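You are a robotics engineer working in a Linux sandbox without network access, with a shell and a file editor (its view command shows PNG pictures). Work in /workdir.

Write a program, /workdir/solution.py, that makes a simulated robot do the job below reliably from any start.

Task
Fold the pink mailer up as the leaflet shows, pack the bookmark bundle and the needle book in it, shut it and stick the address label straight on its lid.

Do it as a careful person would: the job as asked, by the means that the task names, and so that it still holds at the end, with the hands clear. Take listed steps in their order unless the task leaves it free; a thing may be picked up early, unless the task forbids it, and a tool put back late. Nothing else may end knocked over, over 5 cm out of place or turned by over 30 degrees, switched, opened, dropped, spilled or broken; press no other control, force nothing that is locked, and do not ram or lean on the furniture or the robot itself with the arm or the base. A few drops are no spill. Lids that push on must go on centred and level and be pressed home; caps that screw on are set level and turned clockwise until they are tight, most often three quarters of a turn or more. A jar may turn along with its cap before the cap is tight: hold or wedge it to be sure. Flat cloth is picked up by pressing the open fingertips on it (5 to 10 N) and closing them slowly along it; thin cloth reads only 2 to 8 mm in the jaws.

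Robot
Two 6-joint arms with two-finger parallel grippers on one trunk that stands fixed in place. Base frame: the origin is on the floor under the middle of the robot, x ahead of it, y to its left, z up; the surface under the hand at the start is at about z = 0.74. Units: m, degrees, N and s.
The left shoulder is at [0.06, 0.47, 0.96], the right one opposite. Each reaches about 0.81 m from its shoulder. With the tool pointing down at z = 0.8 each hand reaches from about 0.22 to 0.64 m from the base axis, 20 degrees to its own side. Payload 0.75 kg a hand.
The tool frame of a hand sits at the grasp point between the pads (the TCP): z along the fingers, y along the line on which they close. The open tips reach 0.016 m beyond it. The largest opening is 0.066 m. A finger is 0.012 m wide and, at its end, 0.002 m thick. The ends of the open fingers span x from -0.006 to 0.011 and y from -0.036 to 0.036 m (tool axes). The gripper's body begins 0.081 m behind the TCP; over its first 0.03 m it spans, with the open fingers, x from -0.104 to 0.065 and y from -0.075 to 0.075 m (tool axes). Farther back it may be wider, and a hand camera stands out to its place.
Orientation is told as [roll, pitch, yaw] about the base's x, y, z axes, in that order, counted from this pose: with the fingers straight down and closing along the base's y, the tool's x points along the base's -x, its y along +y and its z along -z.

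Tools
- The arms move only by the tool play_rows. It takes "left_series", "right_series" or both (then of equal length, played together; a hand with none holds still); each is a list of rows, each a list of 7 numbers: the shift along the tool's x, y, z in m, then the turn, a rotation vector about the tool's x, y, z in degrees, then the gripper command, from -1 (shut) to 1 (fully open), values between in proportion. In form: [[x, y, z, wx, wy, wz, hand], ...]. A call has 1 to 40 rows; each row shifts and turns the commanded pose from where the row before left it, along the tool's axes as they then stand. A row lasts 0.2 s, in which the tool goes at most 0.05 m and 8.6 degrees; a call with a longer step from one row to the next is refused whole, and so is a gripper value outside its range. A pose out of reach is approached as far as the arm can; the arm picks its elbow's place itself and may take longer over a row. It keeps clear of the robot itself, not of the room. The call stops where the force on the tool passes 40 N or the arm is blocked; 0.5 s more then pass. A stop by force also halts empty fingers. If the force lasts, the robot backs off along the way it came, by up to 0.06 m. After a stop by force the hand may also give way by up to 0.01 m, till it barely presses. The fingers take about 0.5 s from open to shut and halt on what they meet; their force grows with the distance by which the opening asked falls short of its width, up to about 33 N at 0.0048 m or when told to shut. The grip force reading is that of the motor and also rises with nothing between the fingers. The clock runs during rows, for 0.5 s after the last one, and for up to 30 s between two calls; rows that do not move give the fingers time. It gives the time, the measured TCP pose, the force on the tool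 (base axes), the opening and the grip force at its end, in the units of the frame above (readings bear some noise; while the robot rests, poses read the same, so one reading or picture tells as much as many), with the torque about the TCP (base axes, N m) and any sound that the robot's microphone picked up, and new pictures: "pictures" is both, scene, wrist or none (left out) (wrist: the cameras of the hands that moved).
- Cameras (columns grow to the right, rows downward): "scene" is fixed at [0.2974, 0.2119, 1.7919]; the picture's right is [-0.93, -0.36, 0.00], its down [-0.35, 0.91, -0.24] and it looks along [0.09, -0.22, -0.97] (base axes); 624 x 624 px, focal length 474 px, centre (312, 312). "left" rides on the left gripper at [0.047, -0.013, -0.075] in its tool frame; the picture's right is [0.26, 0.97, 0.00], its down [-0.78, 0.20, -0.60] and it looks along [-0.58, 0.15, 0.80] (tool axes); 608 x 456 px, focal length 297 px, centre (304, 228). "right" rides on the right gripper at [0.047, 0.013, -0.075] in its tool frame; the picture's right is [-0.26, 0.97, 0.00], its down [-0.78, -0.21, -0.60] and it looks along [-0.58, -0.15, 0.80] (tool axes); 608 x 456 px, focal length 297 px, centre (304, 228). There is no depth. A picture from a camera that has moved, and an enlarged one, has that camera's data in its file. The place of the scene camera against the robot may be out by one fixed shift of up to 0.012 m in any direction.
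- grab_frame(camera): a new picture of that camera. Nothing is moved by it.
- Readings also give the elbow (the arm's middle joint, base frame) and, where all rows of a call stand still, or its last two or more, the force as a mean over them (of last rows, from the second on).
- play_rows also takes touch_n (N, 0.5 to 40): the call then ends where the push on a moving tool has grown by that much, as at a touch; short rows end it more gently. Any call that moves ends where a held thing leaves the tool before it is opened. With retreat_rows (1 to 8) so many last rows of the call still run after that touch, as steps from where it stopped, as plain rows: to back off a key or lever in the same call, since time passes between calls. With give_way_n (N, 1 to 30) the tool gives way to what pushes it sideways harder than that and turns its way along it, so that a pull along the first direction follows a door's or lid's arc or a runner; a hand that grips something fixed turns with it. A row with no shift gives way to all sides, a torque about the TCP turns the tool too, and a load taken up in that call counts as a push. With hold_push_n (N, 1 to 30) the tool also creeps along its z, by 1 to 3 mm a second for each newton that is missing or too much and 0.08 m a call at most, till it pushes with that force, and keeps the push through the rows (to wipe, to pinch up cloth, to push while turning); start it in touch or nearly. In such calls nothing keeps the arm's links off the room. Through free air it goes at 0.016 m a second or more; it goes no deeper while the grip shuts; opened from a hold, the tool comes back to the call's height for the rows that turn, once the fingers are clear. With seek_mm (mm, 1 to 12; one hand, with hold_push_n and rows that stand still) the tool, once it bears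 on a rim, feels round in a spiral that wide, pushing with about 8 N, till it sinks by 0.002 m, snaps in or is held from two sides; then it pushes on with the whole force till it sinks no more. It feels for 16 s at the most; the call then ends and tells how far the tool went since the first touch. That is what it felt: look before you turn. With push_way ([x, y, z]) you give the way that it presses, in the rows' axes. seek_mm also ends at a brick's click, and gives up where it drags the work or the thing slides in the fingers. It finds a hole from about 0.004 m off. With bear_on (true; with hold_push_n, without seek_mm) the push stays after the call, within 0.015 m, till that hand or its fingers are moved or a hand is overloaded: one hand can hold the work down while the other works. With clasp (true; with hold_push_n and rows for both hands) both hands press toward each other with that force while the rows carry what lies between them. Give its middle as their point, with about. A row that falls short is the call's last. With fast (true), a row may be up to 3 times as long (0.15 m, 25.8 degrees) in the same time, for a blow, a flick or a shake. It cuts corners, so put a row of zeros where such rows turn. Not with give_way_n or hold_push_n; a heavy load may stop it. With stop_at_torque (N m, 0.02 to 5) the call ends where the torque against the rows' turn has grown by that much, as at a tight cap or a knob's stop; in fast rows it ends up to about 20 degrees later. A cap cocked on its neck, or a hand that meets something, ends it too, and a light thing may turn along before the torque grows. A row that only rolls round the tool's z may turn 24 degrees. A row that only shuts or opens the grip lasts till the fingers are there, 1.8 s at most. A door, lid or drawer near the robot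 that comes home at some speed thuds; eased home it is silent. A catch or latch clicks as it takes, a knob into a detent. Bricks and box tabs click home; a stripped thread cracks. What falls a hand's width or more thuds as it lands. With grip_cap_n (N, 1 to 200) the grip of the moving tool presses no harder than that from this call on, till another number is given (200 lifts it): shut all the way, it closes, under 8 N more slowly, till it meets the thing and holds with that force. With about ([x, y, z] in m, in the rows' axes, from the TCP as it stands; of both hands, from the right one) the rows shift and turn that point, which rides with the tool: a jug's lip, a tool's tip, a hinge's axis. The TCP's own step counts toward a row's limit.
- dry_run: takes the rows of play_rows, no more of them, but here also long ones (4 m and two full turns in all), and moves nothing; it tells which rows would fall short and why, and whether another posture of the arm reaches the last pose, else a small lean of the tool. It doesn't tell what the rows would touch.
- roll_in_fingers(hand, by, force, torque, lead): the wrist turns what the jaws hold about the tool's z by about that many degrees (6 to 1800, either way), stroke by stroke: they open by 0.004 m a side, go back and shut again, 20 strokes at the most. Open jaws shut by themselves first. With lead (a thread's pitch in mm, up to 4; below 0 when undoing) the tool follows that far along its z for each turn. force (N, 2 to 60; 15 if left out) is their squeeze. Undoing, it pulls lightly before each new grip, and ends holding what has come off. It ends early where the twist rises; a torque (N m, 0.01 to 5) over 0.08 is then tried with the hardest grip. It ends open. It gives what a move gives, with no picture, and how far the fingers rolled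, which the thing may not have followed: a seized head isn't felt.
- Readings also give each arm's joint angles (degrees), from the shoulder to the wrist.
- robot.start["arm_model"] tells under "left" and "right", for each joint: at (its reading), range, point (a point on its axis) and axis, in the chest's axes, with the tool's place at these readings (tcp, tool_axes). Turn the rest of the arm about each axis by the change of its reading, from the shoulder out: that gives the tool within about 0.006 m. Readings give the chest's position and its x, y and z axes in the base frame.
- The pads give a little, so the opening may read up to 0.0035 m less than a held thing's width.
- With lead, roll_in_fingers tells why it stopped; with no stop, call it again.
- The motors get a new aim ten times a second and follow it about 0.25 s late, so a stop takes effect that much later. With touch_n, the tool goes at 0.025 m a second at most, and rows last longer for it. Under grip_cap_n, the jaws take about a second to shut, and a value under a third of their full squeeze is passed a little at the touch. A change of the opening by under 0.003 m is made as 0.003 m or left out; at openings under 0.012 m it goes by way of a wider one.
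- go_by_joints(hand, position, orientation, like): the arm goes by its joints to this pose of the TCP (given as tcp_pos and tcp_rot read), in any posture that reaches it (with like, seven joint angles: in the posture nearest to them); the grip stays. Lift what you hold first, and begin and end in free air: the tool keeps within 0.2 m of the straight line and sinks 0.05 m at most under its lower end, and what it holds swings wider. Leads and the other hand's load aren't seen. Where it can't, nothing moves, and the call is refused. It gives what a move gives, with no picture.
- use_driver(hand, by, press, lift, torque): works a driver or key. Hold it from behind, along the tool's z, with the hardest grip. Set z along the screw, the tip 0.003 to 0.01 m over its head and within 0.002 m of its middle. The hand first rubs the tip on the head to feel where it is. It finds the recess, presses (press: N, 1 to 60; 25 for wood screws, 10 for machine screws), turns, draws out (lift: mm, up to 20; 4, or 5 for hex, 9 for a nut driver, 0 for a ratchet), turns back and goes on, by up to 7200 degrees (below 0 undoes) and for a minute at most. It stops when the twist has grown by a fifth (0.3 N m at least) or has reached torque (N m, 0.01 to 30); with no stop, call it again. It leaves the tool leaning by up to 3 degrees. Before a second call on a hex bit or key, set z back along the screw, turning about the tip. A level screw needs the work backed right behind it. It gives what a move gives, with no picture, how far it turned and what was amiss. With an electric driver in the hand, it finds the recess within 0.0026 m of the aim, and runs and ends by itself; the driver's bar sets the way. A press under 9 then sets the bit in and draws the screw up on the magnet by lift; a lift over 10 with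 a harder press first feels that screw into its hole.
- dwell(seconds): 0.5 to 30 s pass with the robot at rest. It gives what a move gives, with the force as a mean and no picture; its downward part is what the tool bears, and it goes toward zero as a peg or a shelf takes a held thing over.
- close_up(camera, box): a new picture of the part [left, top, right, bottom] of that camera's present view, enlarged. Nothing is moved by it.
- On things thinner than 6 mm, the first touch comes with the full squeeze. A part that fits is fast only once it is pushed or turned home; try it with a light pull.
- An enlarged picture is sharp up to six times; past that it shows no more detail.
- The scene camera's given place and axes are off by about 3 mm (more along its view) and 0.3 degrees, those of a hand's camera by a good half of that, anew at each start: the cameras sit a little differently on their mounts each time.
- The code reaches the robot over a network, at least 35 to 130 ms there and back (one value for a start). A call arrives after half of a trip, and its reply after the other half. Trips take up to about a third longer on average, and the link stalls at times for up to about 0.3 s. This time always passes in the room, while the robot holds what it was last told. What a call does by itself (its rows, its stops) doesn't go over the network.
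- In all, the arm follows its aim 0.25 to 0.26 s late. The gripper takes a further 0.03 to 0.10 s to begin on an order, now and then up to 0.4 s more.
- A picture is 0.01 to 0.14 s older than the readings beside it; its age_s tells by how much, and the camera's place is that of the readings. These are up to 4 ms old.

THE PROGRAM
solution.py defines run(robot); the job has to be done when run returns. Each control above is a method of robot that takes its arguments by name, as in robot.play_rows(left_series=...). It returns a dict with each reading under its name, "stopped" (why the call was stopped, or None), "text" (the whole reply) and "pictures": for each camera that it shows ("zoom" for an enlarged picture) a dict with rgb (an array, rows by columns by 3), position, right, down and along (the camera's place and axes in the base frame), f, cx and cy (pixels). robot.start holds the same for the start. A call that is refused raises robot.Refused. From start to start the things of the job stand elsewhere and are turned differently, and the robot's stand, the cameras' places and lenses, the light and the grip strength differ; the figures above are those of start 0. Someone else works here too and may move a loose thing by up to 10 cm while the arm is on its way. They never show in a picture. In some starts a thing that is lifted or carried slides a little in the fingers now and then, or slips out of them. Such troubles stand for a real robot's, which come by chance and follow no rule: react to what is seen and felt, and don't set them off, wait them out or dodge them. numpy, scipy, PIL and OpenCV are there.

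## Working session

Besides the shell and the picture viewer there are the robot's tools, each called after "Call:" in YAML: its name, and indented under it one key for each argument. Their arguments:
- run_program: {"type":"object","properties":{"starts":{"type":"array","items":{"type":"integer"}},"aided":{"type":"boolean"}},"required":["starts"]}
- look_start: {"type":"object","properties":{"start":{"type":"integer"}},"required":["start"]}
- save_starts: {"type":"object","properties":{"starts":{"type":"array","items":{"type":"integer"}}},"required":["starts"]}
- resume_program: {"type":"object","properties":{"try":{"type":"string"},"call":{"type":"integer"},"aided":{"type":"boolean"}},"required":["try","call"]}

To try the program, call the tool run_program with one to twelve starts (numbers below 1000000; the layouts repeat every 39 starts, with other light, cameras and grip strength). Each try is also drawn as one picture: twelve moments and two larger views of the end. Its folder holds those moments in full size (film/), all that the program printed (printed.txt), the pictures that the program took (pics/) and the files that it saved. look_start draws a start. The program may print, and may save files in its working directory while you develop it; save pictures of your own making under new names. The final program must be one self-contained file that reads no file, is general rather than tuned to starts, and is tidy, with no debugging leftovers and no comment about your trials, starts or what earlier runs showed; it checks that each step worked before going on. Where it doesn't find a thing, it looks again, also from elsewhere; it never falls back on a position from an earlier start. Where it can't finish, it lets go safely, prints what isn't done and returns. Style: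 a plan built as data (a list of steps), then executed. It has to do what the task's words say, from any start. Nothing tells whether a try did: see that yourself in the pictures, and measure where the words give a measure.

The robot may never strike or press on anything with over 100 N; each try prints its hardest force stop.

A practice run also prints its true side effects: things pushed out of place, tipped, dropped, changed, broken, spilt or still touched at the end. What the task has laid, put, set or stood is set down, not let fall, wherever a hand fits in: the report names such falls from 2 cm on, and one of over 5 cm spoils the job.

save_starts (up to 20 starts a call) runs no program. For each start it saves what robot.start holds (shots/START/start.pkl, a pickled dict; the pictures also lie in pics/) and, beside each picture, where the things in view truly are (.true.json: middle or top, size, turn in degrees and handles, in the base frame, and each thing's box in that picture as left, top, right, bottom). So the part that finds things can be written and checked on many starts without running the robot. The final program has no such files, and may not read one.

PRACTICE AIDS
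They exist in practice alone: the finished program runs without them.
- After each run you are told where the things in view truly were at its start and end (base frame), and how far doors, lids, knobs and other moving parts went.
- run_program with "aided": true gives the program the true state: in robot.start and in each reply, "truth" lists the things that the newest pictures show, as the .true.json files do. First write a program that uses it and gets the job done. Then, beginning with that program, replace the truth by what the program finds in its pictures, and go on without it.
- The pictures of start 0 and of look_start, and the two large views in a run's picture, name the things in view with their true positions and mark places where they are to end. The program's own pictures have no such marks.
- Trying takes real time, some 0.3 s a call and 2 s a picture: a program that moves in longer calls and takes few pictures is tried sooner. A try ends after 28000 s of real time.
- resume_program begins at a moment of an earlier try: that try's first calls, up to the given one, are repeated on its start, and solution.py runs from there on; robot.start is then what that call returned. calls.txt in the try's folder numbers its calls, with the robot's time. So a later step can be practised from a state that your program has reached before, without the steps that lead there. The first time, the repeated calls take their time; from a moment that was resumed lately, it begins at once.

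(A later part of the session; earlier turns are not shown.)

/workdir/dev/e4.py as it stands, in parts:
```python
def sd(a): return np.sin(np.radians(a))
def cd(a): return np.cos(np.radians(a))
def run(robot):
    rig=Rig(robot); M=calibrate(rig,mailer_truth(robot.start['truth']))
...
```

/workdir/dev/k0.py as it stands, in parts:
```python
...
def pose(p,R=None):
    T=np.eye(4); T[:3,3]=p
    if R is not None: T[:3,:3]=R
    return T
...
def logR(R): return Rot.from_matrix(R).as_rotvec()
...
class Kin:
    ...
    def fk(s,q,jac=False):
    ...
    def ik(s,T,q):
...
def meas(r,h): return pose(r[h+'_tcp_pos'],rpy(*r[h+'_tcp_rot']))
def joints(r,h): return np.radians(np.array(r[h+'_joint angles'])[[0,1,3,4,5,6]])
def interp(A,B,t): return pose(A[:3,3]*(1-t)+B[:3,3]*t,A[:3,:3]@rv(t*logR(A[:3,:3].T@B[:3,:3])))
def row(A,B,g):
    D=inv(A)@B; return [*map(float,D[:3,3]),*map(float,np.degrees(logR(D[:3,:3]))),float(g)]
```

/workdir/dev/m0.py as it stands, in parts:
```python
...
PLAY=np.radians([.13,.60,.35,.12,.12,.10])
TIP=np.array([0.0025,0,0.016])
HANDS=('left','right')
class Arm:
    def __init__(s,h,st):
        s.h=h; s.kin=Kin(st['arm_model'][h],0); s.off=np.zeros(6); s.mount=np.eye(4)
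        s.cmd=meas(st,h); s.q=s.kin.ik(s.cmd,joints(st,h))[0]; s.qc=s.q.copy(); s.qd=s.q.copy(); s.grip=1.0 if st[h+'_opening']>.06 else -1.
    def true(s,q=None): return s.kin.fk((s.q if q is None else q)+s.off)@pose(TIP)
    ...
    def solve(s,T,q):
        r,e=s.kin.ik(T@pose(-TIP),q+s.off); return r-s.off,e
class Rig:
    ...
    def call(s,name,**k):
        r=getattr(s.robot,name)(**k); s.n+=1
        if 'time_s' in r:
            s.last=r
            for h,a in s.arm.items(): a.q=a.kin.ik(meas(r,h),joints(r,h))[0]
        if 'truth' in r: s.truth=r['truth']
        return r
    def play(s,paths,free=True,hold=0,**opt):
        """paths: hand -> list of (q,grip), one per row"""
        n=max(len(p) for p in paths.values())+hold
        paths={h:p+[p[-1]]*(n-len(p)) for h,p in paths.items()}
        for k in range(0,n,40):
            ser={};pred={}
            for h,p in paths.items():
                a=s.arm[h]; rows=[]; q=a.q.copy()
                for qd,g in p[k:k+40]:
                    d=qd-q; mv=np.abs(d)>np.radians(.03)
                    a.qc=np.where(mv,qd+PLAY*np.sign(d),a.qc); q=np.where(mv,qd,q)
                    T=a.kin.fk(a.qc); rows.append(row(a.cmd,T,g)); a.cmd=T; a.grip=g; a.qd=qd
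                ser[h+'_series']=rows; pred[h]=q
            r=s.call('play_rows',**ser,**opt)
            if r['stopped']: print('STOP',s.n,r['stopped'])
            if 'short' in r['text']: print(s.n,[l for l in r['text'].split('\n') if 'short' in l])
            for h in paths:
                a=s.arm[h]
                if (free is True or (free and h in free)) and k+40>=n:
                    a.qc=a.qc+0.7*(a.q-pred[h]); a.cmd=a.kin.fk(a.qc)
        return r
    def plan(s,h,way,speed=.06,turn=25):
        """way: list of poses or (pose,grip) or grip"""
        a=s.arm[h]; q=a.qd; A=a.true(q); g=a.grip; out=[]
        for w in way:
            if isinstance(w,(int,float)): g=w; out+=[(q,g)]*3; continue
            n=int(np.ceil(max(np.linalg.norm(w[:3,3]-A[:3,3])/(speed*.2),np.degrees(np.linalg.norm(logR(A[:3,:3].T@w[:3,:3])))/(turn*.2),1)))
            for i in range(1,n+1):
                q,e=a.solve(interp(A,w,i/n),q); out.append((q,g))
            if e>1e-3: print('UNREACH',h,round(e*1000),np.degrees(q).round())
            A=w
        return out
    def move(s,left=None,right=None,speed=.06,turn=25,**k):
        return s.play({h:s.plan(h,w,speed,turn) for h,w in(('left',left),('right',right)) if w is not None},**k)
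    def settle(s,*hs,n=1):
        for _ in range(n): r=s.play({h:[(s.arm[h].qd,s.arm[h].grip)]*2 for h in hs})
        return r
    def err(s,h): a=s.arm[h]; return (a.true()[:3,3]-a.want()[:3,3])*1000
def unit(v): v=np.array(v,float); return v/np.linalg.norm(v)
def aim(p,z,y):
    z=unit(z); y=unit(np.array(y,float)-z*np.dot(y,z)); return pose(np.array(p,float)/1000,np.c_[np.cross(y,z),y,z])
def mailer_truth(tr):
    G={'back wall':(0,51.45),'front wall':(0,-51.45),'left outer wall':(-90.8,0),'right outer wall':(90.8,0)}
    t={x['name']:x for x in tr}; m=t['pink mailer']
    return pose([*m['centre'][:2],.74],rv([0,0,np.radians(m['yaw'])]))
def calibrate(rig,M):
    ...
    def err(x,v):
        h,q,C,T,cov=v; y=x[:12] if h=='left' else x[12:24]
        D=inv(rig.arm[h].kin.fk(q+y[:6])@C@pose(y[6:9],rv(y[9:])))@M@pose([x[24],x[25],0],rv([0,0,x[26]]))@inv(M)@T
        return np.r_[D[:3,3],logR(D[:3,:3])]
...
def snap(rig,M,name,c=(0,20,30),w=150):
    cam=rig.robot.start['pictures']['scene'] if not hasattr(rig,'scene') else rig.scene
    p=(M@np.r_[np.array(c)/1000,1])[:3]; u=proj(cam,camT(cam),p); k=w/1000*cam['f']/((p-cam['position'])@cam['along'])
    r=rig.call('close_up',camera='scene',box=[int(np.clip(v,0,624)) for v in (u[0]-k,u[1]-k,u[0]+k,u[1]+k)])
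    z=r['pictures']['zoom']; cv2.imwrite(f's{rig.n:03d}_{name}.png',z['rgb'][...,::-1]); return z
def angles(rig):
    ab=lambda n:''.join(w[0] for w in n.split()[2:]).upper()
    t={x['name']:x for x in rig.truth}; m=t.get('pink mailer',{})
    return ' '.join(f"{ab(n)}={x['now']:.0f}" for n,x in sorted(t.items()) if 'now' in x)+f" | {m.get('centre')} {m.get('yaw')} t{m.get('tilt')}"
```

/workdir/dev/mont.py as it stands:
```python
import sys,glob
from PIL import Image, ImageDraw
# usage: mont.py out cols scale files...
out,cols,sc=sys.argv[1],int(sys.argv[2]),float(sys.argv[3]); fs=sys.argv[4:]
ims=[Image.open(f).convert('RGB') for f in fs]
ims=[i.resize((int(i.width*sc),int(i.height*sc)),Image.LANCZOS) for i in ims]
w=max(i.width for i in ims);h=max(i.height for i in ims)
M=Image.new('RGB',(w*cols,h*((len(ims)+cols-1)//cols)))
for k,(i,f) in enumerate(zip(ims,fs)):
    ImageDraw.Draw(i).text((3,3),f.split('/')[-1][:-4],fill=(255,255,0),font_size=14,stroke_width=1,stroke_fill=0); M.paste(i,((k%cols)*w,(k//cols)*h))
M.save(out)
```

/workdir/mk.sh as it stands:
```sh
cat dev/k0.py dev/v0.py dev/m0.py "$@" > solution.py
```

Call:
run_program:
  starts: [24]
  aided: true

```text
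start 24: the program ran to its end; ended at 72 s after 54 calls; force stops 0; side effects: order box is still touched; picture: runs/009_start24/film.png
truly, at the start (base frame, m): pink mailer middle [0.38, 0.101, 0.741], turned -79.0 degrees; bookmark bundle middle [0.538, 0.422, 0.753], turned -84.0 degrees; pink mailer inside top [0.384, 0.102, 0.743], turned -79.0 degrees; needle book middle [0.433, 0.414, 0.753], turned -90.0 degrees; address label middle [0.429, -0.276, 0.815], turned -107.0 degrees; pink mailer right front ear middle [0.322, -0.022, 0.741], turned to -0.0 degrees (shut 90.0, open 0.0); pink mailer right outer wall middle [0.402, -0.017, 0.741], turned to -0.0 degrees (shut 90.0, open 0.0); pink mailer front wall middle [0.301, 0.086, 0.741], turned to 0.0 degrees (shut 90.0, open 0.0); pink mailer right wall top middle [0.409, -0.05, 0.741], turned to -0.0 degrees (shut 90.0, open 0.0); pink mailer right inner wall middle [0.414, -0.081, 0.741], turned to -0.0 degrees (shut 90.0, open 0.0); white order tray middle [0.483, 0.418, 0.746], turned -86.0 degrees; pink mailer left lid wing middle [0.519, 0.23, 0.741], turned to 0.0 degrees (shut 90.0, open 0.0); pink mailer left back ear middle [0.437, 0.224, 0.741], turned to 0.0 degrees (shut 90.0, open 0.0); pink mailer left inner wall middle [0.345, 0.283, 0.741], turned to -0.0 degrees (shut 90.0, open 0.0); pink mailer right back ear middle [0.479, 0.008, 0.741], turned to 0.0 degrees (shut 90.0, open 0.0); pink mailer left wall top middle [0.351, 0.252, 0.741], turned to -0.0 degrees (shut 90.0, open 0.0)
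truly, at the end (base frame, m): pink mailer middle [0.384, 0.096, 0.741], turned -79.0 degrees; bookmark bundle middle [0.538, 0.422, 0.753], turned -84.0 degrees; pink mailer inside top [0.388, 0.097, 0.743], turned -79.0 degrees; needle book middle [0.433, 0.414, 0.753], turned -90.0 degrees; address label middle [0.429, -0.276, 0.815], turned -107.0 degrees; pink mailer front wall middle [0.305, 0.081, 0.742], turned to 0.0 degrees (shut 90.0, open 0.0); pink mailer left outer wall middle [0.361, 0.215, 0.742], turned to 0.0 degrees (shut 90.0, open 0.0); pink mailer left back ear middle [0.442, 0.219, 0.742], turned to 0.0 degrees (shut 90.0, open 0.0); pink mailer right front ear middle [0.326, -0.027, 0.742], turned to 0.0 degrees (shut 90.0, open 0.0); pink mailer back wall middle [0.464, 0.111, 0.741], turned to 0.0 degrees (shut 90.0, open 0.0); pink mailer left wall top middle [0.355, 0.247, 0.742], turned to -0.0 degrees (shut 90.0, open 0.0); pink mailer right outer wall middle [0.406, -0.022, 0.742], turned to 0.1 degrees (shut 90.0, open 0.0); pink mailer left front ear middle [0.285, 0.189, 0.742], turned to 0.0 degrees (shut 90.0, open 0.0); pink mailer left inner wall middle [0.349, 0.278, 0.742], turned to -0.0 degrees (shut 90.0, open 0.0); pink mailer right wall top middle [0.413, -0.054, 0.742], turned to -0.0 degrees (shut 90.0, open 0.0); pink mailer left lid wing middle [0.523, 0.225, 0.742], turned to 0.0 degrees (shut 90.0, open 0.0)
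truly, parts that move: pink mailer right front ear turns from 90 (shut) to 0 (open) degrees: -0 at the start, -0 to -0 on the way, 0 at the end; pink mailer right outer wall turns from 90 (shut) to 0 (open) degrees: -0 at the start, -0 to 0.1 on the way, 0.1 at the end; pink mailer front wall turns from 90 (shut) to 0 (open) degrees: 0 at the start, 0 to 0 on the way, 0 at the end; pink mailer right wall top turns from 90 (shut) to 0 (open) degrees: -0 at the start, -0 to -0 on the way, -0 at the end; pink mailer right inner wall turns from 90 (shut) to 0 (open) degrees: -0 at the start, -0 to -0 on the way, -0 at the end; pink mailer left lid wing turns from 90 (shut) to 0 (open) degrees: 0 at the start, 0 to 0 on the way, 0 at the end; pink mailer left back ear turns from 90 (shut) to 0 (open) degrees: 0 at the start, 0 to 0 on the way, 0 at the end; pink mailer left inner wall turns from 90 (shut) to 0 (open) degrees: -0 at the start, -0 to -0 on the way, -0 at the end
0 LWT=-0 L=-0 RFE=0 ROW=0 | [0.382, 0.098, 0.741] -79.0 t0 [-1.5 -1.   9. ] [-1.5  1.1  2. ] [-8.6, 7.0, 16.8] [-4.4, -13.3, 3.7]
UNREACH right 2 [ 73.  48.  76. -39.  50. 176.]
18 lift15 BW=0 FW=0 LBE=0 LFE=0 LIW=-0 LLW=0 LOW=0 LWT=-0 L=-0 RFE=0 ROW=0 | [0.382, 0.098, 0.741] -79.0 t0 [-1.3 -1.2  9. ] [-0.6 -1.4 -2.5] [-8.7, 7.8, 16.1] [1.7, 1.2, -6.7]
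21 lift30 BW=0 FW=0 LBE=0 LFE=0 LIW=-0 LLW=0 LOW=0 LWT=-0 RFE=0 ROW=0 RWT=-0 | [0.383, 0.098, 0.741] -79.0 t0 [-1.2 -1.3  9. ] [ 0.5 -2.1  1.2] [-7.9, 6.3, 16.2] [-5.2, -15.3, 2.9]
24 to60 BW=0 FW=0 LBE=0 LFE=0 LIW=-0 LLW=0 LOW=0 LWT=-0 RFE=0 ROW=0 RWT=-0 | [0.383, 0.098, 0.741] -79.0 t0 [-1.1 -1.5  8.9] [-1.8  0.9 -0.8] [-8.1, 7.0, 16.7] [-5.8, -17.3, 2.1]
27 back60 BW=0 FW=0 LBE=0 LFE=0 LIW=-0 LLW=0 LOW=0 LWT=-0 RFE=0 ROW=0 RWT=-0 | [0.383, 0.097, 0.741] -79.0 t0 [-0.9 -1.6  8.9] [-1.1  0.8  0.6] [-7.4, 5.7, 15.8] [0.9, 3.8, 3.8]
30 to90 BW=0 FW=0 LBE=0 LFE=0 LIW=-0 LLW=0 LOW=0 LWT=-0 RFE=0 ROW=0 RWT=-0 | [0.383, 0.097, 0.741] -79.0 t0 [-0.8 -1.7  8.9] [-1.2 -0.1  0.9] [-6.1, 5.6, 16.2] [-7.5, -18.6, 1.1]
33 back90 BW=0 FW=0 LBE=0 LFE=0 LIW=-0 LLW=0 LOW=0 LWT=-0 RFE=0 ROW=0 RWT=-0 | [0.383, 0.097, 0.741] -79.0 t0 [-0.7 -1.8  8.9] [-0.7  0.1 -0.9] [-6.1, 5.5, 15.4] [2.3, 4.4, 2.8]
36 to110 BW=0 FW=0 LBE=0 LFE=0 LIW=-0 LOW=0 LWT=-0 RBE=0 RFE=0 ROW=0 RWT=-0 | [0.383, 0.097, 0.741] -79.0 t0 [-0.7 -1.9  8.9] [ 1.6 -0.3  0.4] [-6.3, 5.5, 15.3] [-9.7, -19.3, 2.0]
39 back110 BW=0 FW=0 LBE=0 LFE=0 LIW=-0 LLW=0 LOW=0 LWT=-0 RFE=0 ROW=0 RWT=-0 | [0.383, 0.097, 0.741] -79.0 t0 [-0.6 -2.   8.9] [0.3 1.3 1.1] [-5.9, 4.9, 15.2] [2.5, 4.7, 3.5]
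42 to130 BW=0 FW=0 LBE=0 LFE=0 LIW=-0 LOW=0 LWT=-0 RBE=0 RFE=0 ROW=0 RWT=-0 | [0.383, 0.097, 0.741] -79.0 t0 [-0.6 -2.1  9. ] [-1.3  0.9 -1.7] [-6.3, 4.9, 14.9] [-11.2, -21.1, 0.2]
45 back130 BW=0 FW=0 LBE=0 LFE=0 LIW=-0 LLW=0 LOW=0 LWT=-0 RFE=0 ROW=0 RWT=-0 | [0.383, 0.097, 0.741] -79.0 t0 [-0.5 -2.2  9. ] [0.8 0.2 1. ] [-5.0, 4.4, 14.9] [0.4, 1.6, 3.8]
48 to150 BW=0 FW=0 LBE=0 LFE=0 LIW=-0 LOW=0 LWT=-0 RBE=0 RFE=0 ROW=0 RWT=-0 | [0.383, 0.097, 0.741] -79.0 t0 [-0.4 -2.3  9. ] [-1.3 -0.3  0.1] [-3.9, 4.3, 14.1] [-12.0, -21.0, 1.7]
51 back150 BW=0 FW=0 LBE=0 LFE=0 LIW=-0 LLW=0 LOW=0 LWT=-0 RFE=0 ROW=0 RWT=-0 | [0.384, 0.097, 0.741] -79.0 t0 [-0.3 -2.4  9. ] [ 0.3 -0.9  0.1] [-5.4, 4.3, 14.2] [1.5, 2.6, 1.5]
54 wait BW=0 FW=0 LBE=0 LFE=0 LIW=-0 LLW=0 LOW=0 LWT=-0 RFE=0 ROW=0 RWT=-0 | [0.384, 0.096, 0.741] -79.0 t0 [ 0.2 -2.7  9. ] [-0.4 -2.  -3. ] [-2.7, 3.8, 13.1] [-0.7, 1.3, 1.6]
```

```bash
cd /workdir/runs/009_start24; head -12 printed.txt | cut -c1-250; python3 /workdir/dev/mont.py /workdir/tmp/a.png 4 0.6 $(ls s0*.png | head -4)
```

```text
left [ 1.69 -0.06  0.26 -3.87 -0.95  2.33] [-1.  -0.3  2.4]
right [-0.19 -0.4   0.59  1.98 -2.49 -1.03] [-0.1  0.1  1.8]
cal cost 66.43183199283312 [-0.0013  0.0016  0.0049]
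UNREACH right 7 [ 74.  47.  77. -39.  49. 176.]
6 ['right hand out of reach, approached as far as the arm can: row 1 (row 1: joint 6 at its end (1 is at the shoulder); short by 0.01 m and 1.0 degrees)']
9 above BW=-0 FW=0 LBE=0 LFE=-0 LIW=-0 LLW=0 LOW=-0 LWT=-0 L=-0 RFE=-0 ROW=-0 | [0.38, 0.101, 0.741] -79.0 t0 [-0.9  0.6 12.8] [-0.1 -0.6  8.2] [-2.0, 0.6, 3.8] [-2.0, -9.7, 5.5]
UNREACH right 9 [ 74.  48.  77. -40.  49. 176.]
12 down BW=0 FW=0 LBE=0 LFE=0 LIW=-0 LLW=0 LOW=0 LWT=-0 L=-0 RFE=0 ROW=0 | [0.382, 0.098, 0.741] -79.0 t0 [-1.7 -0.7  9. ] [-0.2  0.5  2. ] [-10.2, 7.2, 18.0] [-3.0, -11.8, 5.5]
UNREACH right 4 [ 73.  49.  76. -39.  49. 176.]
15 push BW=0 FW=0 LBE=0 LFE=0 LIW=-0 LLW=0 LOW=0 LWT=-0 L=-0 RFE=0 ROW=0 | [0.382, 0.098, 0.741] -79.0 t0 [-1.5 -1.   9. ] [-1.5  1.1  2. ] [-8.6, 7.0, 16.8] [-4.4, -13.3, 3.7]
UNREACH right 2 [ 73.  48.  76. -39.  50. 176.]
18 lift15 BW=0 FW=0 LBE=0 LFE=0 LIW=-0 LLW=0 LOW=0 LWT=-0 L=-0 RFE=0 ROW=0 | [0.382, 0.098, 0.741] -79.0 t0 [-1.3 -1.2  9. ] [-0.6 -1.4 -2.5] [-8.7, 7.8, 16.1] [1.7, 1.2, -6.7]
```

View /workdir/tmp/a.png

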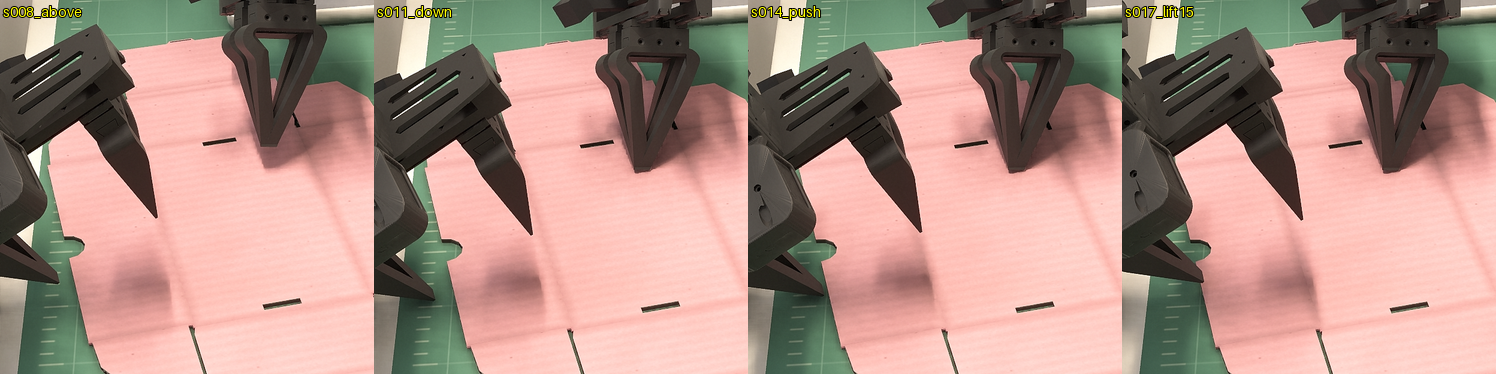

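```bash
cd /workdir; cat > tmp/st.py <<'E'
import sys; exec(open('dev/k0.py').read())
for run in ['runs/007_start14','runs/007_start16']:
  am,st,L=pickle.load(open(run+'/log.pkl','rb'))
  for h in ['left','right']:
    K=Kin(am[h],0)
    D=[];T=[];T2=[]
    for l in L[:92]:
        r=l['r']; q=K.ik(meas(r,h),joints(r,h))[0]; F,J=K.fk(q,True)
        D.append(l['path'][h][-1]-q); T.append(-J.T@np.r_[r[h+'_contact_force'],r[h+'_ft_torque']]); T2.append(-J[:3].T@r[h+'_contact_force'])
    D=np.array(D);T=np.array(T);T2=np.array(T2)
    for nm,TT in (('full',T),('force',T2)):
        A=np.c_[D,np.arange(92)<46,np.arange(92)>=46]
        X=np.linalg.lstsq(A,TT,rcond=None)[0]; print(run[-2:],h,nm,'res',(TT-A@X).std(0).round(2),'std',TT.std(0).round(2)); print(X[:3,:5].T.round(0).tolist())
E
python3 tmp/st.py
```

```text
14 left full res [0.26 0.38 1.   0.13 0.42 0.06] std [0.33 1.24 1.77 0.19 0.87 0.08]
[[41.0, -13.0, 20.0], [-34.0, 108.0, 118.0], [-48.0, -25.0, 243.0], [16.0, 1.0, -17.0], [-13.0, -59.0, 97.0]]
14 left force res [0.29 0.52 1.14 0.14 0.54 0.  ] std [0.33 1.33 1.85 0.18 0.9  0.  ]
[[37.0, -11.0, 19.0], [-33.0, 115.0, 119.0], [-46.0, -18.0, 245.0], [19.0, -1.0, -16.0], [-13.0, -51.0, 99.0]]
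14 right full res [0.27 0.39 0.83 0.11 0.37 0.05] std [0.34 1.04 1.72 0.15 1.   0.06]
[[24.0, -14.0, 26.0], [-1.0, 95.0, 117.0], [10.0, -60.0, 284.0], [14.0, 1.0, -19.0], [5.0, -70.0, 125.0]]
14 right force res [0.28 0.53 0.95 0.12 0.44 0.  ] std [0.33 1.09 1.76 0.15 1.   0.  ]
[[27.0, -12.0, 23.0], [0.0, 95.0, 114.0], [11.0, -60.0, 282.0], [11.0, -1.0, -17.0], [7.0, -70.0, 122.0]]
16 left full res [0.26 0.31 0.82 0.14 0.34 0.04] std [0.33 1.31 2.11 0.21 1.04 0.05]
[[32.0, -16.0, 27.0], [16.0, 101.0, 123.0], [-0.0, -40.0, 286.0], [16.0, -1.0, -18.0], [-1.0, -63.0, 123.0]]
16 left force res [0.27 0.44 0.95 0.13 0.44 0.  ] std [0.34 1.39 2.17 0.18 1.05 0.  ]
[[38.0, -16.0, 26.0], [21.0, 105.0, 124.0], [5.0, -35.0, 288.0], [11.0, -0.0, -17.0], [5.0, -58.0, 124.0]]
16 right full res [0.29 0.36 0.74 0.11 0.31 0.05] std [0.39 1.06 1.78 0.15 1.03 0.06]
[[59.0, -18.0, 19.0], [-16.0, 92.0, 124.0], [10.0, -65.0, 268.0], [13.0, 1.0, -18.0], [9.0, -72.0, 119.0]]
16 right force res [0.29 0.47 0.85 0.11 0.39 0.  ] std [0.38 1.07 1.8  0.14 1.02 0.  ]
[[54.0, -18.0, 15.0], [-12.0, 92.0, 116.0], [14.0, -65.0, 260.0], [17.0, 0.0, -16.0], [12.0, -73.0, 109.0]]
```

```bash
cd /workdir; python3 - <<'E'
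s=open('dev/m0.py').read()
s=s.replace("""            for h in paths:
                a=s.arm[h]
""","""            for h in paths:
                a=s.arm[h]; s.log.append(dict(n=s.n,h=h,q=a.q.copy(),qc=a.qc.copy(),qd=a.qd.copy(),pred=pred[h],rows=len(rows),F=r[h+'_contact_force'],Fm=r.get(h+'_mean force'),Tq=r[h+'_ft_torque'],t=r['time_s']))
""")
s=s.replace("def unit(v)","def sd(a): return np.sin(np.radians(a))\ndef cd(a): return np.cos(np.radians(a))\ndef unit(v)")
open('dev/m0.py','w').write(s)
E
cat > dev/e5.py <<'E'
def run(robot):
    rig=Rig(robot); M=calibrate(rig,mailer_truth(robot.start['truth']))
    marks=[]
    for z,y in [((0,0,-1),(0,1,0)),((0,.6,-1),(0,1,0)),((.6,0,-1),(0,1,0)),((-.2,.7,-1),(-1,1,0))]:
        P=lambda x,Y,Z:{h:[aim((x,sg*Y,740+Z),np.array(z)*[1,-sg,1],np.array(y)*[-sg,1,1])] for h,sg in zip(HANDS,(1,-1))}
        def mv(x,Y,Z,**k):
            w=P(x,Y,Z); w['left']=[-1]+w['left']; w['right']=[-1]+w['right']; rig.move(**w,**k); print(rig.n,(x,Y,Z),rig.err('left').round(1),rig.err('right').round(1),rig.last['left_contact_force'],rig.last['right_contact_force'])
        mv(300,200,60,speed=.12,turn=35); mv(300,200,15,speed=.05); mv(300,200,15)
        for d in [(0,0,0),(0,0,-5),(0,0,-10),(0,0,-15),(5,0,-15),(-5,0,-15),(0,5,-15),(0,-5,-15),(0,0,-20)]:
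            mv(300+d[0],200+d[1],d[2],speed=.03,free=False); marks.append(rig.n)
        mv(300,200,40,speed=.05)
    pickle.dump((robot.start['arm_model'],rig.log,marks),open('log.pkl','wb'))
E
sh mk.sh dev/e5.py
```

```text
(no output)
```

Call:
run_program:
  starts: [31]
  aided: true

```text
start 31: the program crashed; ended at 59 s after 32 calls; force stops 3, the hardest at 52 N; side effects: none; picture: runs/010_start31/film.png
truly, at the start (base frame, m): pink mailer middle [0.379, 0.01, 0.741], turned -90.0 degrees; bookmark bundle middle [0.584, 0.526, 0.753], turned -32.0 degrees; pink mailer inside top [0.383, 0.01, 0.743], turned -90.0 degrees; needle book middle [0.526, 0.439, 0.753], turned -38.0 degrees; address label middle [0.383, -0.269, 0.815], turned -84.0 degrees; pink mailer left inner wall middle [0.378, 0.195, 0.741], turned to -0.0 degrees (shut 90.0, open 0.0); pink mailer left wall top middle [0.378, 0.163, 0.741], turned to -0.0 degrees (shut 90.0, open 0.0); pink mailer left outer wall middle [0.378, 0.13, 0.741], turned to -0.0 degrees (shut 90.0, open 0.0); pink mailer left back ear middle [0.458, 0.12, 0.741], turned to 0.0 degrees (shut 90.0, open 0.0); pink mailer right front ear middle [0.301, -0.101, 0.741], turned to -0.0 degrees (shut 90.0, open 0.0); pink mailer left lid wing middle [0.539, 0.112, 0.741], turned to 0.0 degrees (shut 90.0, open 0.0); pink mailer left front ear middle [0.299, 0.119, 0.741], turned to -0.0 degrees (shut 90.0, open 0.0); pink mailer front wall middle [0.298, 0.009, 0.741], turned to 0.0 degrees (shut 90.0, open 0.0); pink mailer right outer wall middle [0.38, -0.111, 0.741], turned to -0.0 degrees (shut 90.0, open 0.0); pink mailer right wall top middle [0.38, -0.144, 0.741], turned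 to -0.0 degrees (shut 90.0, open 0.0); pink mailer right inner wall middle [0.381, -0.176, 0.741], turned to -0.0 degrees (shut 90.0, open 0.0)
truly, at the end (base frame, m): pink mailer middle [0.379, 0.01, 0.741], turned -90.0 degrees; bookmark bundle middle [0.584, 0.526, 0.753], turned -32.0 degrees; pink mailer inside top [0.383, 0.01, 0.743], turned -90.0 degrees; needle book middle [0.526, 0.439, 0.753], turned -38.0 degrees; address label middle [0.383, -0.269, 0.815], turned -84.0 degrees; pink mailer left inner wall middle [0.378, 0.195, 0.741], turned to -0.0 degrees (shut 90.0, open 0.0); pink mailer right inner wall middle [0.381, -0.176, 0.741], turned to -0.0 degrees (shut 90.0, open 0.0); pink mailer left front ear middle [0.299, 0.119, 0.741], turned to -0.0 degrees (shut 90.0, open 0.0); pink mailer left wall top middle [0.378, 0.163, 0.741], turned to -0.0 degrees (shut 90.0, open 0.0); pink mailer right wall top middle [0.38, -0.144, 0.741], turned to -0.0 degrees (shut 90.0, open 0.0); pink mailer right front ear middle [0.301, -0.101, 0.741], turned to -0.0 degrees (shut 90.0, open 0.0); pink mailer left outer wall middle [0.378, 0.13, 0.741], turned to -0.0 degrees (shut 90.0, open 0.0); pink mailer right outer wall middle [0.38, -0.111, 0.741], turned to -0.0 degrees (shut 90.0, open 0.0); label feeder middle [0.431, -0.264, 0.777], turned -84.0 degrees; pink mailer left back ear middle [0.458, 0.12, 0.741], turned to 0.0 degrees (shut 90.0, open 0.0); pink mailer right back ear middle [0.46, -0.1, 0.741], turned to 0.0 degrees (shut 90.0, open 0.0)
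truly, parts that move: pink mailer left inner wall turns from 90 (shut) to 0 (open) degrees: -0 at the start, -0 to -0 on the way, -0 at the end; pink mailer left wall top turns from 90 (shut) to 0 (open) degrees: -0 at the start, -0 to -0 on the way, -0 at the end; pink mailer left outer wall turns from 90 (shut) to 0 (open) degrees: -0 at the start, -0 to -0 on the way, -0 at the end; pink mailer left back ear turns from 90 (shut) to 0 (open) degrees: 0 at the start, 0 to 0 on the way, 0 at the end; pink mailer right front ear turns from 90 (shut) to 0 (open) degrees: -0 at the start, -0 to -0 on the way, -0 at the end; pink mailer left lid wing turns from 90 (shut) to 0 (open) degrees: 0 at the start, 0 to 0 on the way, 0 at the end; pink mailer left front ear turns from 90 (shut) to 0 (open) degrees: -0 at the start, -0 to -0 on the way, -0 at the end; pink mailer front wall turns from 90 (shut) to 0 (open) degrees: 0 at the start, 0 to 0 on the way, 0 at the end
-15) [-0.  -1.3 15.8] [-0.7  0.2 15.6] [-5.0, 7.3, 18.9] [-6.6, -9.5, 19.8]
25 (305, 200, -15) [-5.  -1.2 15.6] [-5.7 -0.1 15.5] [-15.0, 9.5, 20.5] [-15.3, -11.2, 20.5]
26 (295, 200, -15) [ 4.6 -1.3 16.3] [ 3.8 -0.2 15.8] [9.1, -4.2, -5.0] [7.8, 2.1, -2.7]
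27 (300, 205, -15) [-0.6 -4.9 16. ] [-1.2  4.5 15.7] [-6.4, -2.0, 6.5] [-6.3, -1.4, 9.6]
28 (300, 195, -15) [-0.2  5.1 15.8] [-0.8 -5.  15.4] [-12.4, 16.4, 21.4] [-13.7, -16.2, 22.8]
29 (300, 200, -20) [-0.2  0.1 20.6] [-0.6 -0.2 20.1] [-10.2, 12.4, 34.7] [-9.1, -12.0, 30.8]
STOP 30 stopped in row 2 (left hand): the force on the tool passed its limit at 41 N (the readings are from after the stop); the commanded pose is now the measured one
30 (300, 200, 40) [ -0.6  -0.3 -39. ] [ -1.1   0.1 -39.5] [-1.3, 2.6, 5.6] [-2.0, -3.5, 7.1]
31 ["right hand out of reach, approached as far as the arm can: row 7 (row 7: the arm can't take that pose from this posture; short by 0.006 m and 5.0 degrees)"]
31 (300, 200, 60) [ -1.5   3.3 -25.8] [  0.2  -3.4 -28.3] [0.7, 1.6, -4.9] [4.6, 4.9, -8.4]
Traceback (most recent call last):
  File "solution.py", line 196, in run
    mv(300,200,60,speed=.12,turn=35); mv(300,200,15,speed=.05); mv(300,200,15)
                                      ~~^^^^^^^^^^^^^^^^^^^^^^
  File "solution.py", line 195, in mv
    w=P(x,Y,Z); w['left']=[-1]+w['left']; w['right']=[-1]+w['right']; rig.move(**w,**k); print(rig.n,(x,Y,Z),rig.err('left').round(1),rig.err('right').round(1),rig.last['left_contact_force'],rig.last['right_contact_force'])
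                                                                      ~~~~~~~~^^^^^^^^^
  File "solution.py", line 141, in move
    return s.play({h:s.plan(h,w,speed,turn) for h,w in(('left',left),('right',right)) if w is not None},**k)
           ~~~~~~^^^^^^^^^^^^^^^^^^^^^^^^^^^^^^^^^^^^^^^^^^^^^^^^^^^^^^^^^^^^^^^^^^^^^^^^^^^^^^^^^^^^^^^^^^^
  File "solution.py", line 121, in play
    r=s.call('play_rows',**ser,**opt)
  File "solution.py", line 102, in call
    r=getattr(s.robot,name)(**k); s.n+=1
Refused: row 1 steps farther than a row can; nothing moved
```

```bash
cd /workdir; head -32 runs/010_start31/printed.txt | cut -c1-200
```

```text
left [-0.24 -0.32  0.46  1.81 -1.11 -2.6 ] [0.8 0.7 2.1]
right [ 0.25  0.35 -0.47 -0.58  0.86  1.01] [0.5 0.7 1.7]
cal cost 22.77059385679805 [ 0.0008 -0.0001  0.004 ]
5 (300, 200, 60) [ 0.2 -1.4  2.3] [0.1 1.8 1.9] [7.6, -8.4, -5.4] [7.3, 7.7, -5.2]
6 (300, 200, 15) [1.2 0.5 0.5] [2.3 0.1 2.7] [2.7, -2.3, 4.7] [1.1, 2.0, 4.3]
7 (300, 200, 15) [-0.2 -0.3  0.2] [ 0.3 -0.1  0.1] [0.7, -0.6, 3.7] [-0.2, -2.0, 3.7]
8 (300, 200, 0) [ 1.3 -0.3  0.1] [-1.2 -0.7 -0.1] [-3.7, 3.3, 9.9] [-1.7, 0.4, 6.5]
9 (300, 200, -5) [ 1.8 -0.5  5. ] [-0.7 -0.8  4.7] [0.5, 0.2, 20.5] [-2.5, -3.0, 24.0]
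STOP 10 stopped in row 4 (right hand): the force on the tool passed its limit at 40 N (the readings are from after the stop); the commanded pose is now the measured one
10 (300, 200, -10) [ 1.6 -0.7 10.1] [-0.9  0.6  9.7] [-3.7, 2.9, -0.2] [-9.0, -8.8, 23.3]
11 (300, 200, -15) [ 1.5 -0.6 15.1] [-0.4  1.2 14.6] [-6.5, 6.4, 13.4] [-2.2, -1.6, 11.2]
12 (305, 200, -15) [-3.3 -0.8 15.1] [-5.2  1.1 14.6] [-12.7, 8.9, 17.2] [-8.8, -4.0, 13.7]
13 (295, 200, -15) [ 6.5 -0.5 15.4] [ 3.9  0.7 14.9] [8.3, -6.3, 0.1] [9.3, 7.5, -2.3]
14 (300, 205, -15) [ 1.4 -5.5 15.4] [-1.1  5.5 14.9] [5.9, -10.3, -2.0] [6.0, 10.9, -1.7]
15 (300, 195, -15) [ 2.1  4.8 15.1] [-0.9 -4.9 14.6] [-9.8, 12.5, 16.9] [-8.9, -12.3, 16.7]
16 (300, 200, -20) [ 2.3 -0.3 20.1] [-0.4  0.3 19.4] [-3.7, 1.6, 30.4] [-2.1, -1.9, 27.5]
17 (300, 200, 40) [-1.   1.1 11.3] [-2.5 -2.2 10.1] [-0.5, 1.3, -7.7] [0.5, -0.9, -7.4]
18 (300, 200, 60) [ 1.8 -0.8  4.9] [-0.8  0.4  4.1] [7.9, -5.4, -5.7] [7.5, 5.4, -7.6]
19 (300, 200, 15) [-0.8 -0.6 -0.3] [ 0.9 -0.5  1. ] [-5.3, 4.8, 5.2] [-3.8, -3.8, 4.3]
20 (300, 200, 15) [ 0.5 -0.3  0.2] [0.5 1.9 1. ] [5.8, -3.5, -8.3] [-1.0, -1.3, 3.7]
21 (300, 200, 0) [-0.7 -0.   0.5] [-1.6 -0.2  0.9] [-5.8, 5.0, 8.5] [-6.5, -5.6, 10.3]
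22 (300, 200, -5) [-0.2 -0.   5.1] [-0.7 -0.1  5.4] [-13.1, 14.3, 27.3] [-10.4, -14.2, 25.8]
STOP 23 stopped in row 4 (left hand): the force on the tool passed its limit at 52 N (the readings are from after the stop); the commanded pose is now the measured one
23 (300, 200, -10) [-0.3 -2.  12. ] [-1.2 -0.2 10.7] [-1.0, 1.2, 2.7] [-3.0, -4.5, 7.1]
24 (300, 200, -15) [-0.  -1.3 15.8] [-0.7  0.2 15.6] [-5.0, 7.3, 18.9] [-6.6, -9.5, 19.8]
25 (305, 200, -15) [-5.  -1.2 15.6] [-5.7 -0.1 15.5] [-15.0, 9.5, 20.5] [-15.3, -11.2, 20.5]
26 (295, 200, -15) [ 4.6 -1.3 16.3] [ 3.8 -0.2 15.8] [9.1, -4.2, -5.0] [7.8, 2.1, -2.7]
27 (300, 205, -15) [-0.6 -4.9 16. ] [-1.2  4.5 15.7] [-6.4, -2.0, 6.5] [-6.3, -1.4, 9.6]
28 (300, 195, -15) [-0.2  5.1 15.8] [-0.8 -5.  15.4] [-12.4, 16.4, 21.4] [-13.7, -16.2, 22.8]
29 (300, 200, -20) [-0.2  0.1 20.6] [-0.6 -0.2 20.1] [-10.2, 12.4, 34.7] [-9.1, -12.0, 30.8]
STOP 30 stopped in row 2 (left hand): the force on the tool passed its limit at 41 N (the readings are from after the stop); the commanded pose is now the measured one
30 (300, 200, 40) [ -0.6  -0.3 -39. ] [ -1.1   0.1 -39.5] [-1.3, 2.6, 5.6] [-2.0, -3.5, 7.1]
```

```bash
cd /workdir; python3 - <<'E'
s=open('dev/m0.py').read()
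a=s.index("    def play(s,paths"); b=s.index("    def move(s,")
s=s[:a]+'''    def play(s,paths,free=True,hold=0,**opt):
        """paths: hand -> list of (q,grip,force), one per row"""
        n=max(len(p) for p in paths.values())+hold
        paths={h:p+[p[-1]]*(n-len(p)) for h,p in paths.items()}
        for k in range(0,n,40):
            ser={};pred={}
            for h,p in paths.items():
                a=s.arm[h]; rows=[]; q=a.q.copy()
                for qd,g,F in p[k:k+40]:
                    d=qd-q; mv=np.abs(d)>np.radians(.03); load=np.zeros(6)
                    if np.any(F):
                        T,J=a.kin.fk(qd,True); load=(J[:3].T@F+J[3:].T@np.cross(T[:3,:3]@TIP,F))/STIFF
                        d=np.where(np.abs(qd-a.qd)>np.radians(.03),qd-a.qd,load); mv=np.abs(d)>1e-4
                    a.sgn=np.where(mv,np.sign(d),a.sgn); q=np.where(mv,qd,q)
                    a.qc=qd+PLAY*a.sgn+load
                    T=a.kin.fk(a.qc); rows.append(row(a.cmd,T,g)); a.cmd=T; a.grip=g; a.qd=qd; a.F=F
                ser[h+'_series']=rows; pred[h]=q
            r=s.call('play_rows',**ser,**opt)
            if 'short' in r['text']: print(s.n,[l for l in r['text'].split('\\n') if 'short' in l])
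            if r['stopped']:
                print('STOP',s.n,r['stopped'])
                for h in paths: a=s.arm[h]; a.cmd=meas(r,h); a.qc=a.q.copy(); a.qd=a.q.copy(); a.F=np.zeros(3)
                return r
            for h in paths:
                a=s.arm[h]; s.log.append(dict(n=s.n,h=h,q=a.q.copy(),qc=a.qc.copy(),qd=a.qd.copy(),pred=pred[h],rows=len(rows),F=r[h+'_contact_force'],t=r['time_s']))
                if (free is True or (free and h in free)) and k+40>=n and not np.any(a.F):
                    a.qc=a.qc+0.7*(a.q-pred[h]); a.cmd=a.kin.fk(a.qc)
        return r
    def plan(s,h,way,speed=.06,turn=25):
        """way: list of poses, grips (number) or forces (3-tuples)"""
        a=s.arm[h]; q=a.qd; A=a.true(q); g=a.grip; F=a.F; out=[]
        for w in way:
            if isinstance(w,(int,float)): g=w; out+=[(q,g,F)]*3; continue
            if np.shape(w)==(3,): out+=[(q,g,F+(np.array(w)-F)*t) for t in (.33,.67,1)]; F=np.array(w,float); continue
            n=int(np.ceil(max(np.linalg.norm(w[:3,3]-A[:3,3])/(speed*.2),np.degrees(np.linalg.norm(logR(A[:3,:3].T@w[:3,:3])))/(turn*.2),1)))
            for i in range(1,n+1):
                q,e=a.solve(interp(A,w,i/n),q); out.append((q,g,F))
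                if e>1e-3: print('UNREACH',h,round(e*1000),np.degrees(q).round())
            A=w
        return out
'''+s[b:]
s=s.replace("(s.arm[h].qd,s.arm[h].grip)]","(s.arm[h].qd,s.arm[h].grip,s.arm[h].F)]").replace("s.off=np.zeros(6);","s.off=np.zeros(6); s.sgn=np.zeros(6); s.F=np.zeros(3);").replace("TIP=np","STIFF=np.array([150,530,450,156,74,21.])\nTIP=np")
open('dev/m0.py','w').write(s)
E
cat > dev/e4.py <<'E'
def run(robot):
    rig=Rig(robot); M=calibrate(rig,mailer_truth(robot.start['truth']))
    def show(tag):
        snap(rig,M,tag,(0,-40,30),110); rig.call('grab_frame',camera='scene')
        print(rig.n,tag,angles(rig),rig.err('left').round(1),rig.err('right').round(1),rig.last['left_contact_force'],rig.last['right_contact_force'])
    L=lambda z:M@aim((-55,25,z),(.7,-.2,-1),(-1,0,0))
    def R(Y,Z,t=30,X=50):
        return M@aim((X,Y,Z),(0,sd(t),-cd(t)),(0,-1,0))@pose([0,-.033,0])
    rig.move(left=[-1,L(60)],right=[R(-120,90),R(-120,30)],speed=.12,turn=35)
    rig.move(left=[L(8)],right=[R(-118,6)],speed=.04); rig.settle('left','right'); show('above')
    rig.move(left=[L(3),(0,0,-8)],right=[R(-118,0)],speed=.02,free=False); show('down')
    rig.move(right=[R(-108,0)],speed=.02,free=False); show('push')
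    arc=lambda a,r,t=30:R(-51.5-r*cd(a),r*sd(a),t)
    rig.move(right=[arc(5,56.5),arc(10,56),arc(15,55)],speed=.02,free=False); show('lift15')
    rig.move(right=[arc(20,50),arc(30,48,20)],speed=.03); show('lift30')
    for top in (60,90,110,130):
        a0=30 if top==60 else 20
        rig.move(right=[arc(a,48,20) for a in range(a0,top+1,10)],speed=.05); show(f'to{top}')
        rig.move(right=[arc(a,48,20) for a in range(top,19,-10)],speed=.06); show(f'back{top}')
    rig.call('dwell',seconds=20); show('wait')
E
sh mk.sh dev/e4.py
```

```text
(no output)
```

Call:
run_program:
  starts: [24]
  aided: true

```text
start 24: the program ran to its end; ended at 68 s after 48 calls; force stops 0; side effects: order box is still touched; picture: runs/011_start24/film.png
truly, at the start (base frame, m): pink mailer middle [0.38, 0.101, 0.741], turned -79.0 degrees; bookmark bundle middle [0.538, 0.422, 0.753], turned -84.0 degrees; pink mailer inside top [0.384, 0.102, 0.743], turned -79.0 degrees; needle book middle [0.433, 0.414, 0.753], turned -90.0 degrees; address label middle [0.429, -0.276, 0.815], turned -107.0 degrees; pink mailer right front ear middle [0.322, -0.022, 0.741], turned to -0.0 degrees (shut 90.0, open 0.0); pink mailer right outer wall middle [0.402, -0.017, 0.741], turned to -0.0 degrees (shut 90.0, open 0.0); pink mailer front wall middle [0.301, 0.086, 0.741], turned to 0.0 degrees (shut 90.0, open 0.0); pink mailer right wall top middle [0.409, -0.05, 0.741], turned to -0.0 degrees (shut 90.0, open 0.0); pink mailer right inner wall middle [0.414, -0.081, 0.741], turned to -0.0 degrees (shut 90.0, open 0.0); white order tray middle [0.483, 0.418, 0.746], turned -86.0 degrees; pink mailer left lid wing middle [0.519, 0.23, 0.741], turned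 to 0.0 degrees (shut 90.0, open 0.0); pink mailer left back ear middle [0.437, 0.224, 0.741], turned to 0.0 degrees (shut 90.0, open 0.0); pink mailer left inner wall middle [0.345, 0.283, 0.741], turned to -0.0 degrees (shut 90.0, open 0.0); pink mailer right back ear middle [0.479, 0.008, 0.741], turned to 0.0 degrees (shut 90.0, open 0.0); pink mailer left wall top middle [0.351, 0.252, 0.741], turned to -0.0 degrees (shut 90.0, open 0.0)
truly, at the end (base frame, m): pink mailer middle [0.38, 0.101, 0.741], turned -79.0 degrees; bookmark bundle middle [0.538, 0.422, 0.753], turned -84.0 degrees; pink mailer inside top [0.384, 0.102, 0.743], turned -79.0 degrees; needle book middle [0.433, 0.414, 0.753], turned -90.0 degrees; address label middle [0.429, -0.276, 0.815], turned -107.0 degrees; pink mailer front wall middle [0.301, 0.086, 0.742], turned to -0.0 degrees (shut 90.0, open 0.0); pink mailer left outer wall middle [0.358, 0.219, 0.741], turned to 0.0 degrees (shut 90.0, open 0.0); pink mailer left back ear middle [0.438, 0.224, 0.742], turned to 0.0 degrees (shut 90.0, open 0.0); pink mailer right front ear middle [0.323, -0.022, 0.742], turned to -0.0 degrees (shut 90.0, open 0.0); pink mailer back wall middle [0.46, 0.116, 0.741], turned to 0.0 degrees (shut 90.0, open 0.0); pink mailer left wall top middle [0.352, 0.252, 0.742], turned to -0.0 degrees (shut 90.0, open 0.0); pink mailer right outer wall middle [0.403, -0.018, 0.742], turned to 0.0 degrees (shut 90.0, open 0.0); pink mailer left front ear middle [0.282, 0.194, 0.742], turned to 0.0 degrees (shut 90.0, open 0.0); pink mailer left inner wall middle [0.346, 0.283, 0.742], turned to -0.0 degrees (shut 90.0, open 0.0); pink mailer right wall top middle [0.409, -0.05, 0.742], turned to -0.0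 degrees (shut 90.0, open 0.0); pink mailer left lid wing middle [0.52, 0.23, 0.741], turned to 0.0 degrees (shut 90.0, open 0.0)
truly, parts that move: pink mailer right front ear turns from 90 (shut) to 0 (open) degrees: -0 at the start, -0 to -0 on the way, -0 at the end; pink mailer right outer wall turns from 90 (shut) to 0 (open) degrees: -0 at the start, -0 to -0 on the way, 0 at the end; pink mailer front wall turns from 90 (shut) to 0 (open) degrees: 0 at the start, 0 to 0 on the way, -0 at the end; pink mailer right wall top turns from 90 (shut) to 0 (open) degrees: -0 at the start, -0 to -0 on the way, -0 at the end; pink mailer right inner wall turns from 90 (shut) to 0 (open) degrees: -0 at the start, -0 to -0 on the way, -0 at the end; pink mailer left lid wing turns from 90 (shut) to 0 (open) degrees: 0 at the start, 0 to 0 on the way, 0 at the end; pink mailer left back ear turns from 90 (shut) to 0 (open) degrees: 0 at the start, 0 to 0 on the way, 0 at the end; pink mailer left inner wall turns from 90 (shut) to 0 (open) degrees: -0 at the start, -0 to -0 on the way, -0 at the end
=0 LBE=0 LFE=-0 LIW=-0 LLW=0 LOW=-0 LWT=-0 L=-0 RFE=-0 ROW=-0 | [0.38, 0.101, 0.741] -79.0 t0 [-1.  -0.1 -1.1] [ 1.1 -0.8 -0.6] [7.3, -4.2, -7.4] [-2.4, -9.8, 2.6]
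12 down BW=0 FW=0 LBE=0 LFE=0 LIW=-0 LLW=-0 LOW=0 LWT=-0 L=-0 RFE=-0 ROW=0 | [0.38, 0.101, 0.741] -79.0 t0 [ 0.8 -0.3  1.2] [-0.3 -0.2  0.3] [-2.3, 0.6, 9.7] [-3.7, -9.8, 4.2]
15 push BW=0 FW=0 LBE=0 LFE=0 LIW=-0 LLW=0 LOW=0 LWT=-0 RFE=-0 ROW=0 RWT=-0 | [0.38, 0.101, 0.741] -79.0 t0 [ 0.8 -0.3  1.2] [-1.3 -1.5  0.4] [-0.9, -0.1, 10.0] [-4.6, -11.9, 4.7]
18 lift15 BW=0 FW=0 LBE=0 LFE=0 LIW=-0 LLW=0 LOW=0 LWT=-0 RFE=-0 ROW=0 RWT=-0 | [0.38, 0.101, 0.741] -79.0 t0 [ 0.8 -0.3  1.2] [-1.2 -1.7 -5.7] [-1.8, 1.3, 10.0] [0.7, -0.6, -7.5]
21 lift30 BW=0 FW=0 LBE=0 LFE=0 LIW=-0 LLW=0 LOW=0 LWT=-0 RFE=-0 ROW=0 RWT=-0 | [0.38, 0.101, 0.741] -79.0 t0 [ 0.8 -0.3  1.2] [ 1.3 -1.3 -1.3] [-1.1, 0.3, 9.4] [-6.0, -14.4, 2.4]
24 to60 BW=0 FW=0 LBE=0 LFE=0 LIW=-0 LLW=0 LOW=0 LWT=-0 RFE=-0 ROW=0 RWT=-0 | [0.38, 0.101, 0.741] -79.0 t0 [ 0.9 -0.3  1.2] [-0.9  0.7 -0.2] [-1.2, -1.2, 10.0] [-7.5, -16.1, 1.7]
27 back60 BW=0 FW=0 LBE=0 LFE=0 LIW=-0 LLW=0 LOW=0 LWT=-0 RFE=-0 ROW=0 RWT=-0 | [0.38, 0.101, 0.741] -79.0 t0 [ 0.9 -0.3  1.2] [-1.5  1.1  1.1] [-1.6, 1.0, 10.5] [1.6, 3.7, 4.3]
30 to90 BW=0 FW=0 LBE=0 LFE=0 LIW=-0 LLW=0 LOW=0 LWT=-0 RFE=-0 ROW=0 RWT=-0 | [0.38, 0.101, 0.741] -79.0 t0 [ 0.9 -0.3  1.2] [-1.5 -0.2  0.2] [-1.8, 0.1, 10.6] [-8.2, -17.7, 1.2]
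33 back90 BW=0 FW=0 LBE=0 LFE=0 LIW=-0 LLW=0 LOW=0 LWT=-0 RFE=-0 ROW=0 RWT=-0 | [0.38, 0.101, 0.741] -79.0 t0 [ 0.9 -0.3  1.2] [-1.  -0.2 -1.4] [-0.8, 0.1, 10.8] [-1.0, -6.4, 2.2]
36 to110 BW=0 FW=-0 LBE=0 LFE=0 LIW=-0 LOW=0 LWT=-0 RBE=0 RFE=-0 ROW=0 RWT=-0 | [0.38, 0.101, 0.741] -79.0 t0 [ 0.9 -0.3  1.1] [1.6 0.1 0.7] [-1.5, 0.5, 10.3] [-9.6, -20.9, 1.2]
39 back110 BW=0 FW=-0 LBE=0 LFE=0 LIW=-0 LLW=0 LOW=0 LWT=-0 RFE=-0 ROW=0 RWT=-0 | [0.38, 0.101, 0.741] -79.0 t0 [ 0.9 -0.3  1.2] [-0.3  1.  -0.9] [-1.2, 0.4, 11.7] [-0.4, -0.8, 3.2]
42 to130 BW=0 FW=-0 LBE=0 LFE=0 LIW=-0 LOW=0 LWT=-0 RBE=0 RFE=-0 ROW=0 RWT=-0 | [0.38, 0.101, 0.741] -79.0 t0 [ 0.9 -0.3  1.1] [-0.2  1.1  0.1] [-1.0, 0.8, 10.7] [-10.5, -20.6, 1.5]
45 back130 BW=0 FW=-0 LBE=0 LFE=0 LIW=-0 LLW=0 LOW=0 LWT=-0 RFE=-0 ROW=0 RWT=-0 | [0.38, 0.101, 0.741] -79.0 t0 [ 0.9 -0.3  1.2] [-0.  -1.1 -1.3] [-1.7, -1.2, 10.4] [2.7, 7.1, 2.6]
48 wait BW=0 FW=-0 LBE=0 LFE=0 LIW=-0 LLW=0 LOW=0 LWT=-0 RFE=-0 ROW=0 RWT=-0 | [0.38, 0.101, 0.741] -79.0 t0 [ 0.9 -0.3  1.2] [-0.8 -2.1 -3.8] [-1.0, -0.2, 10.6] [-0.3, -2.0, 1.5]
```

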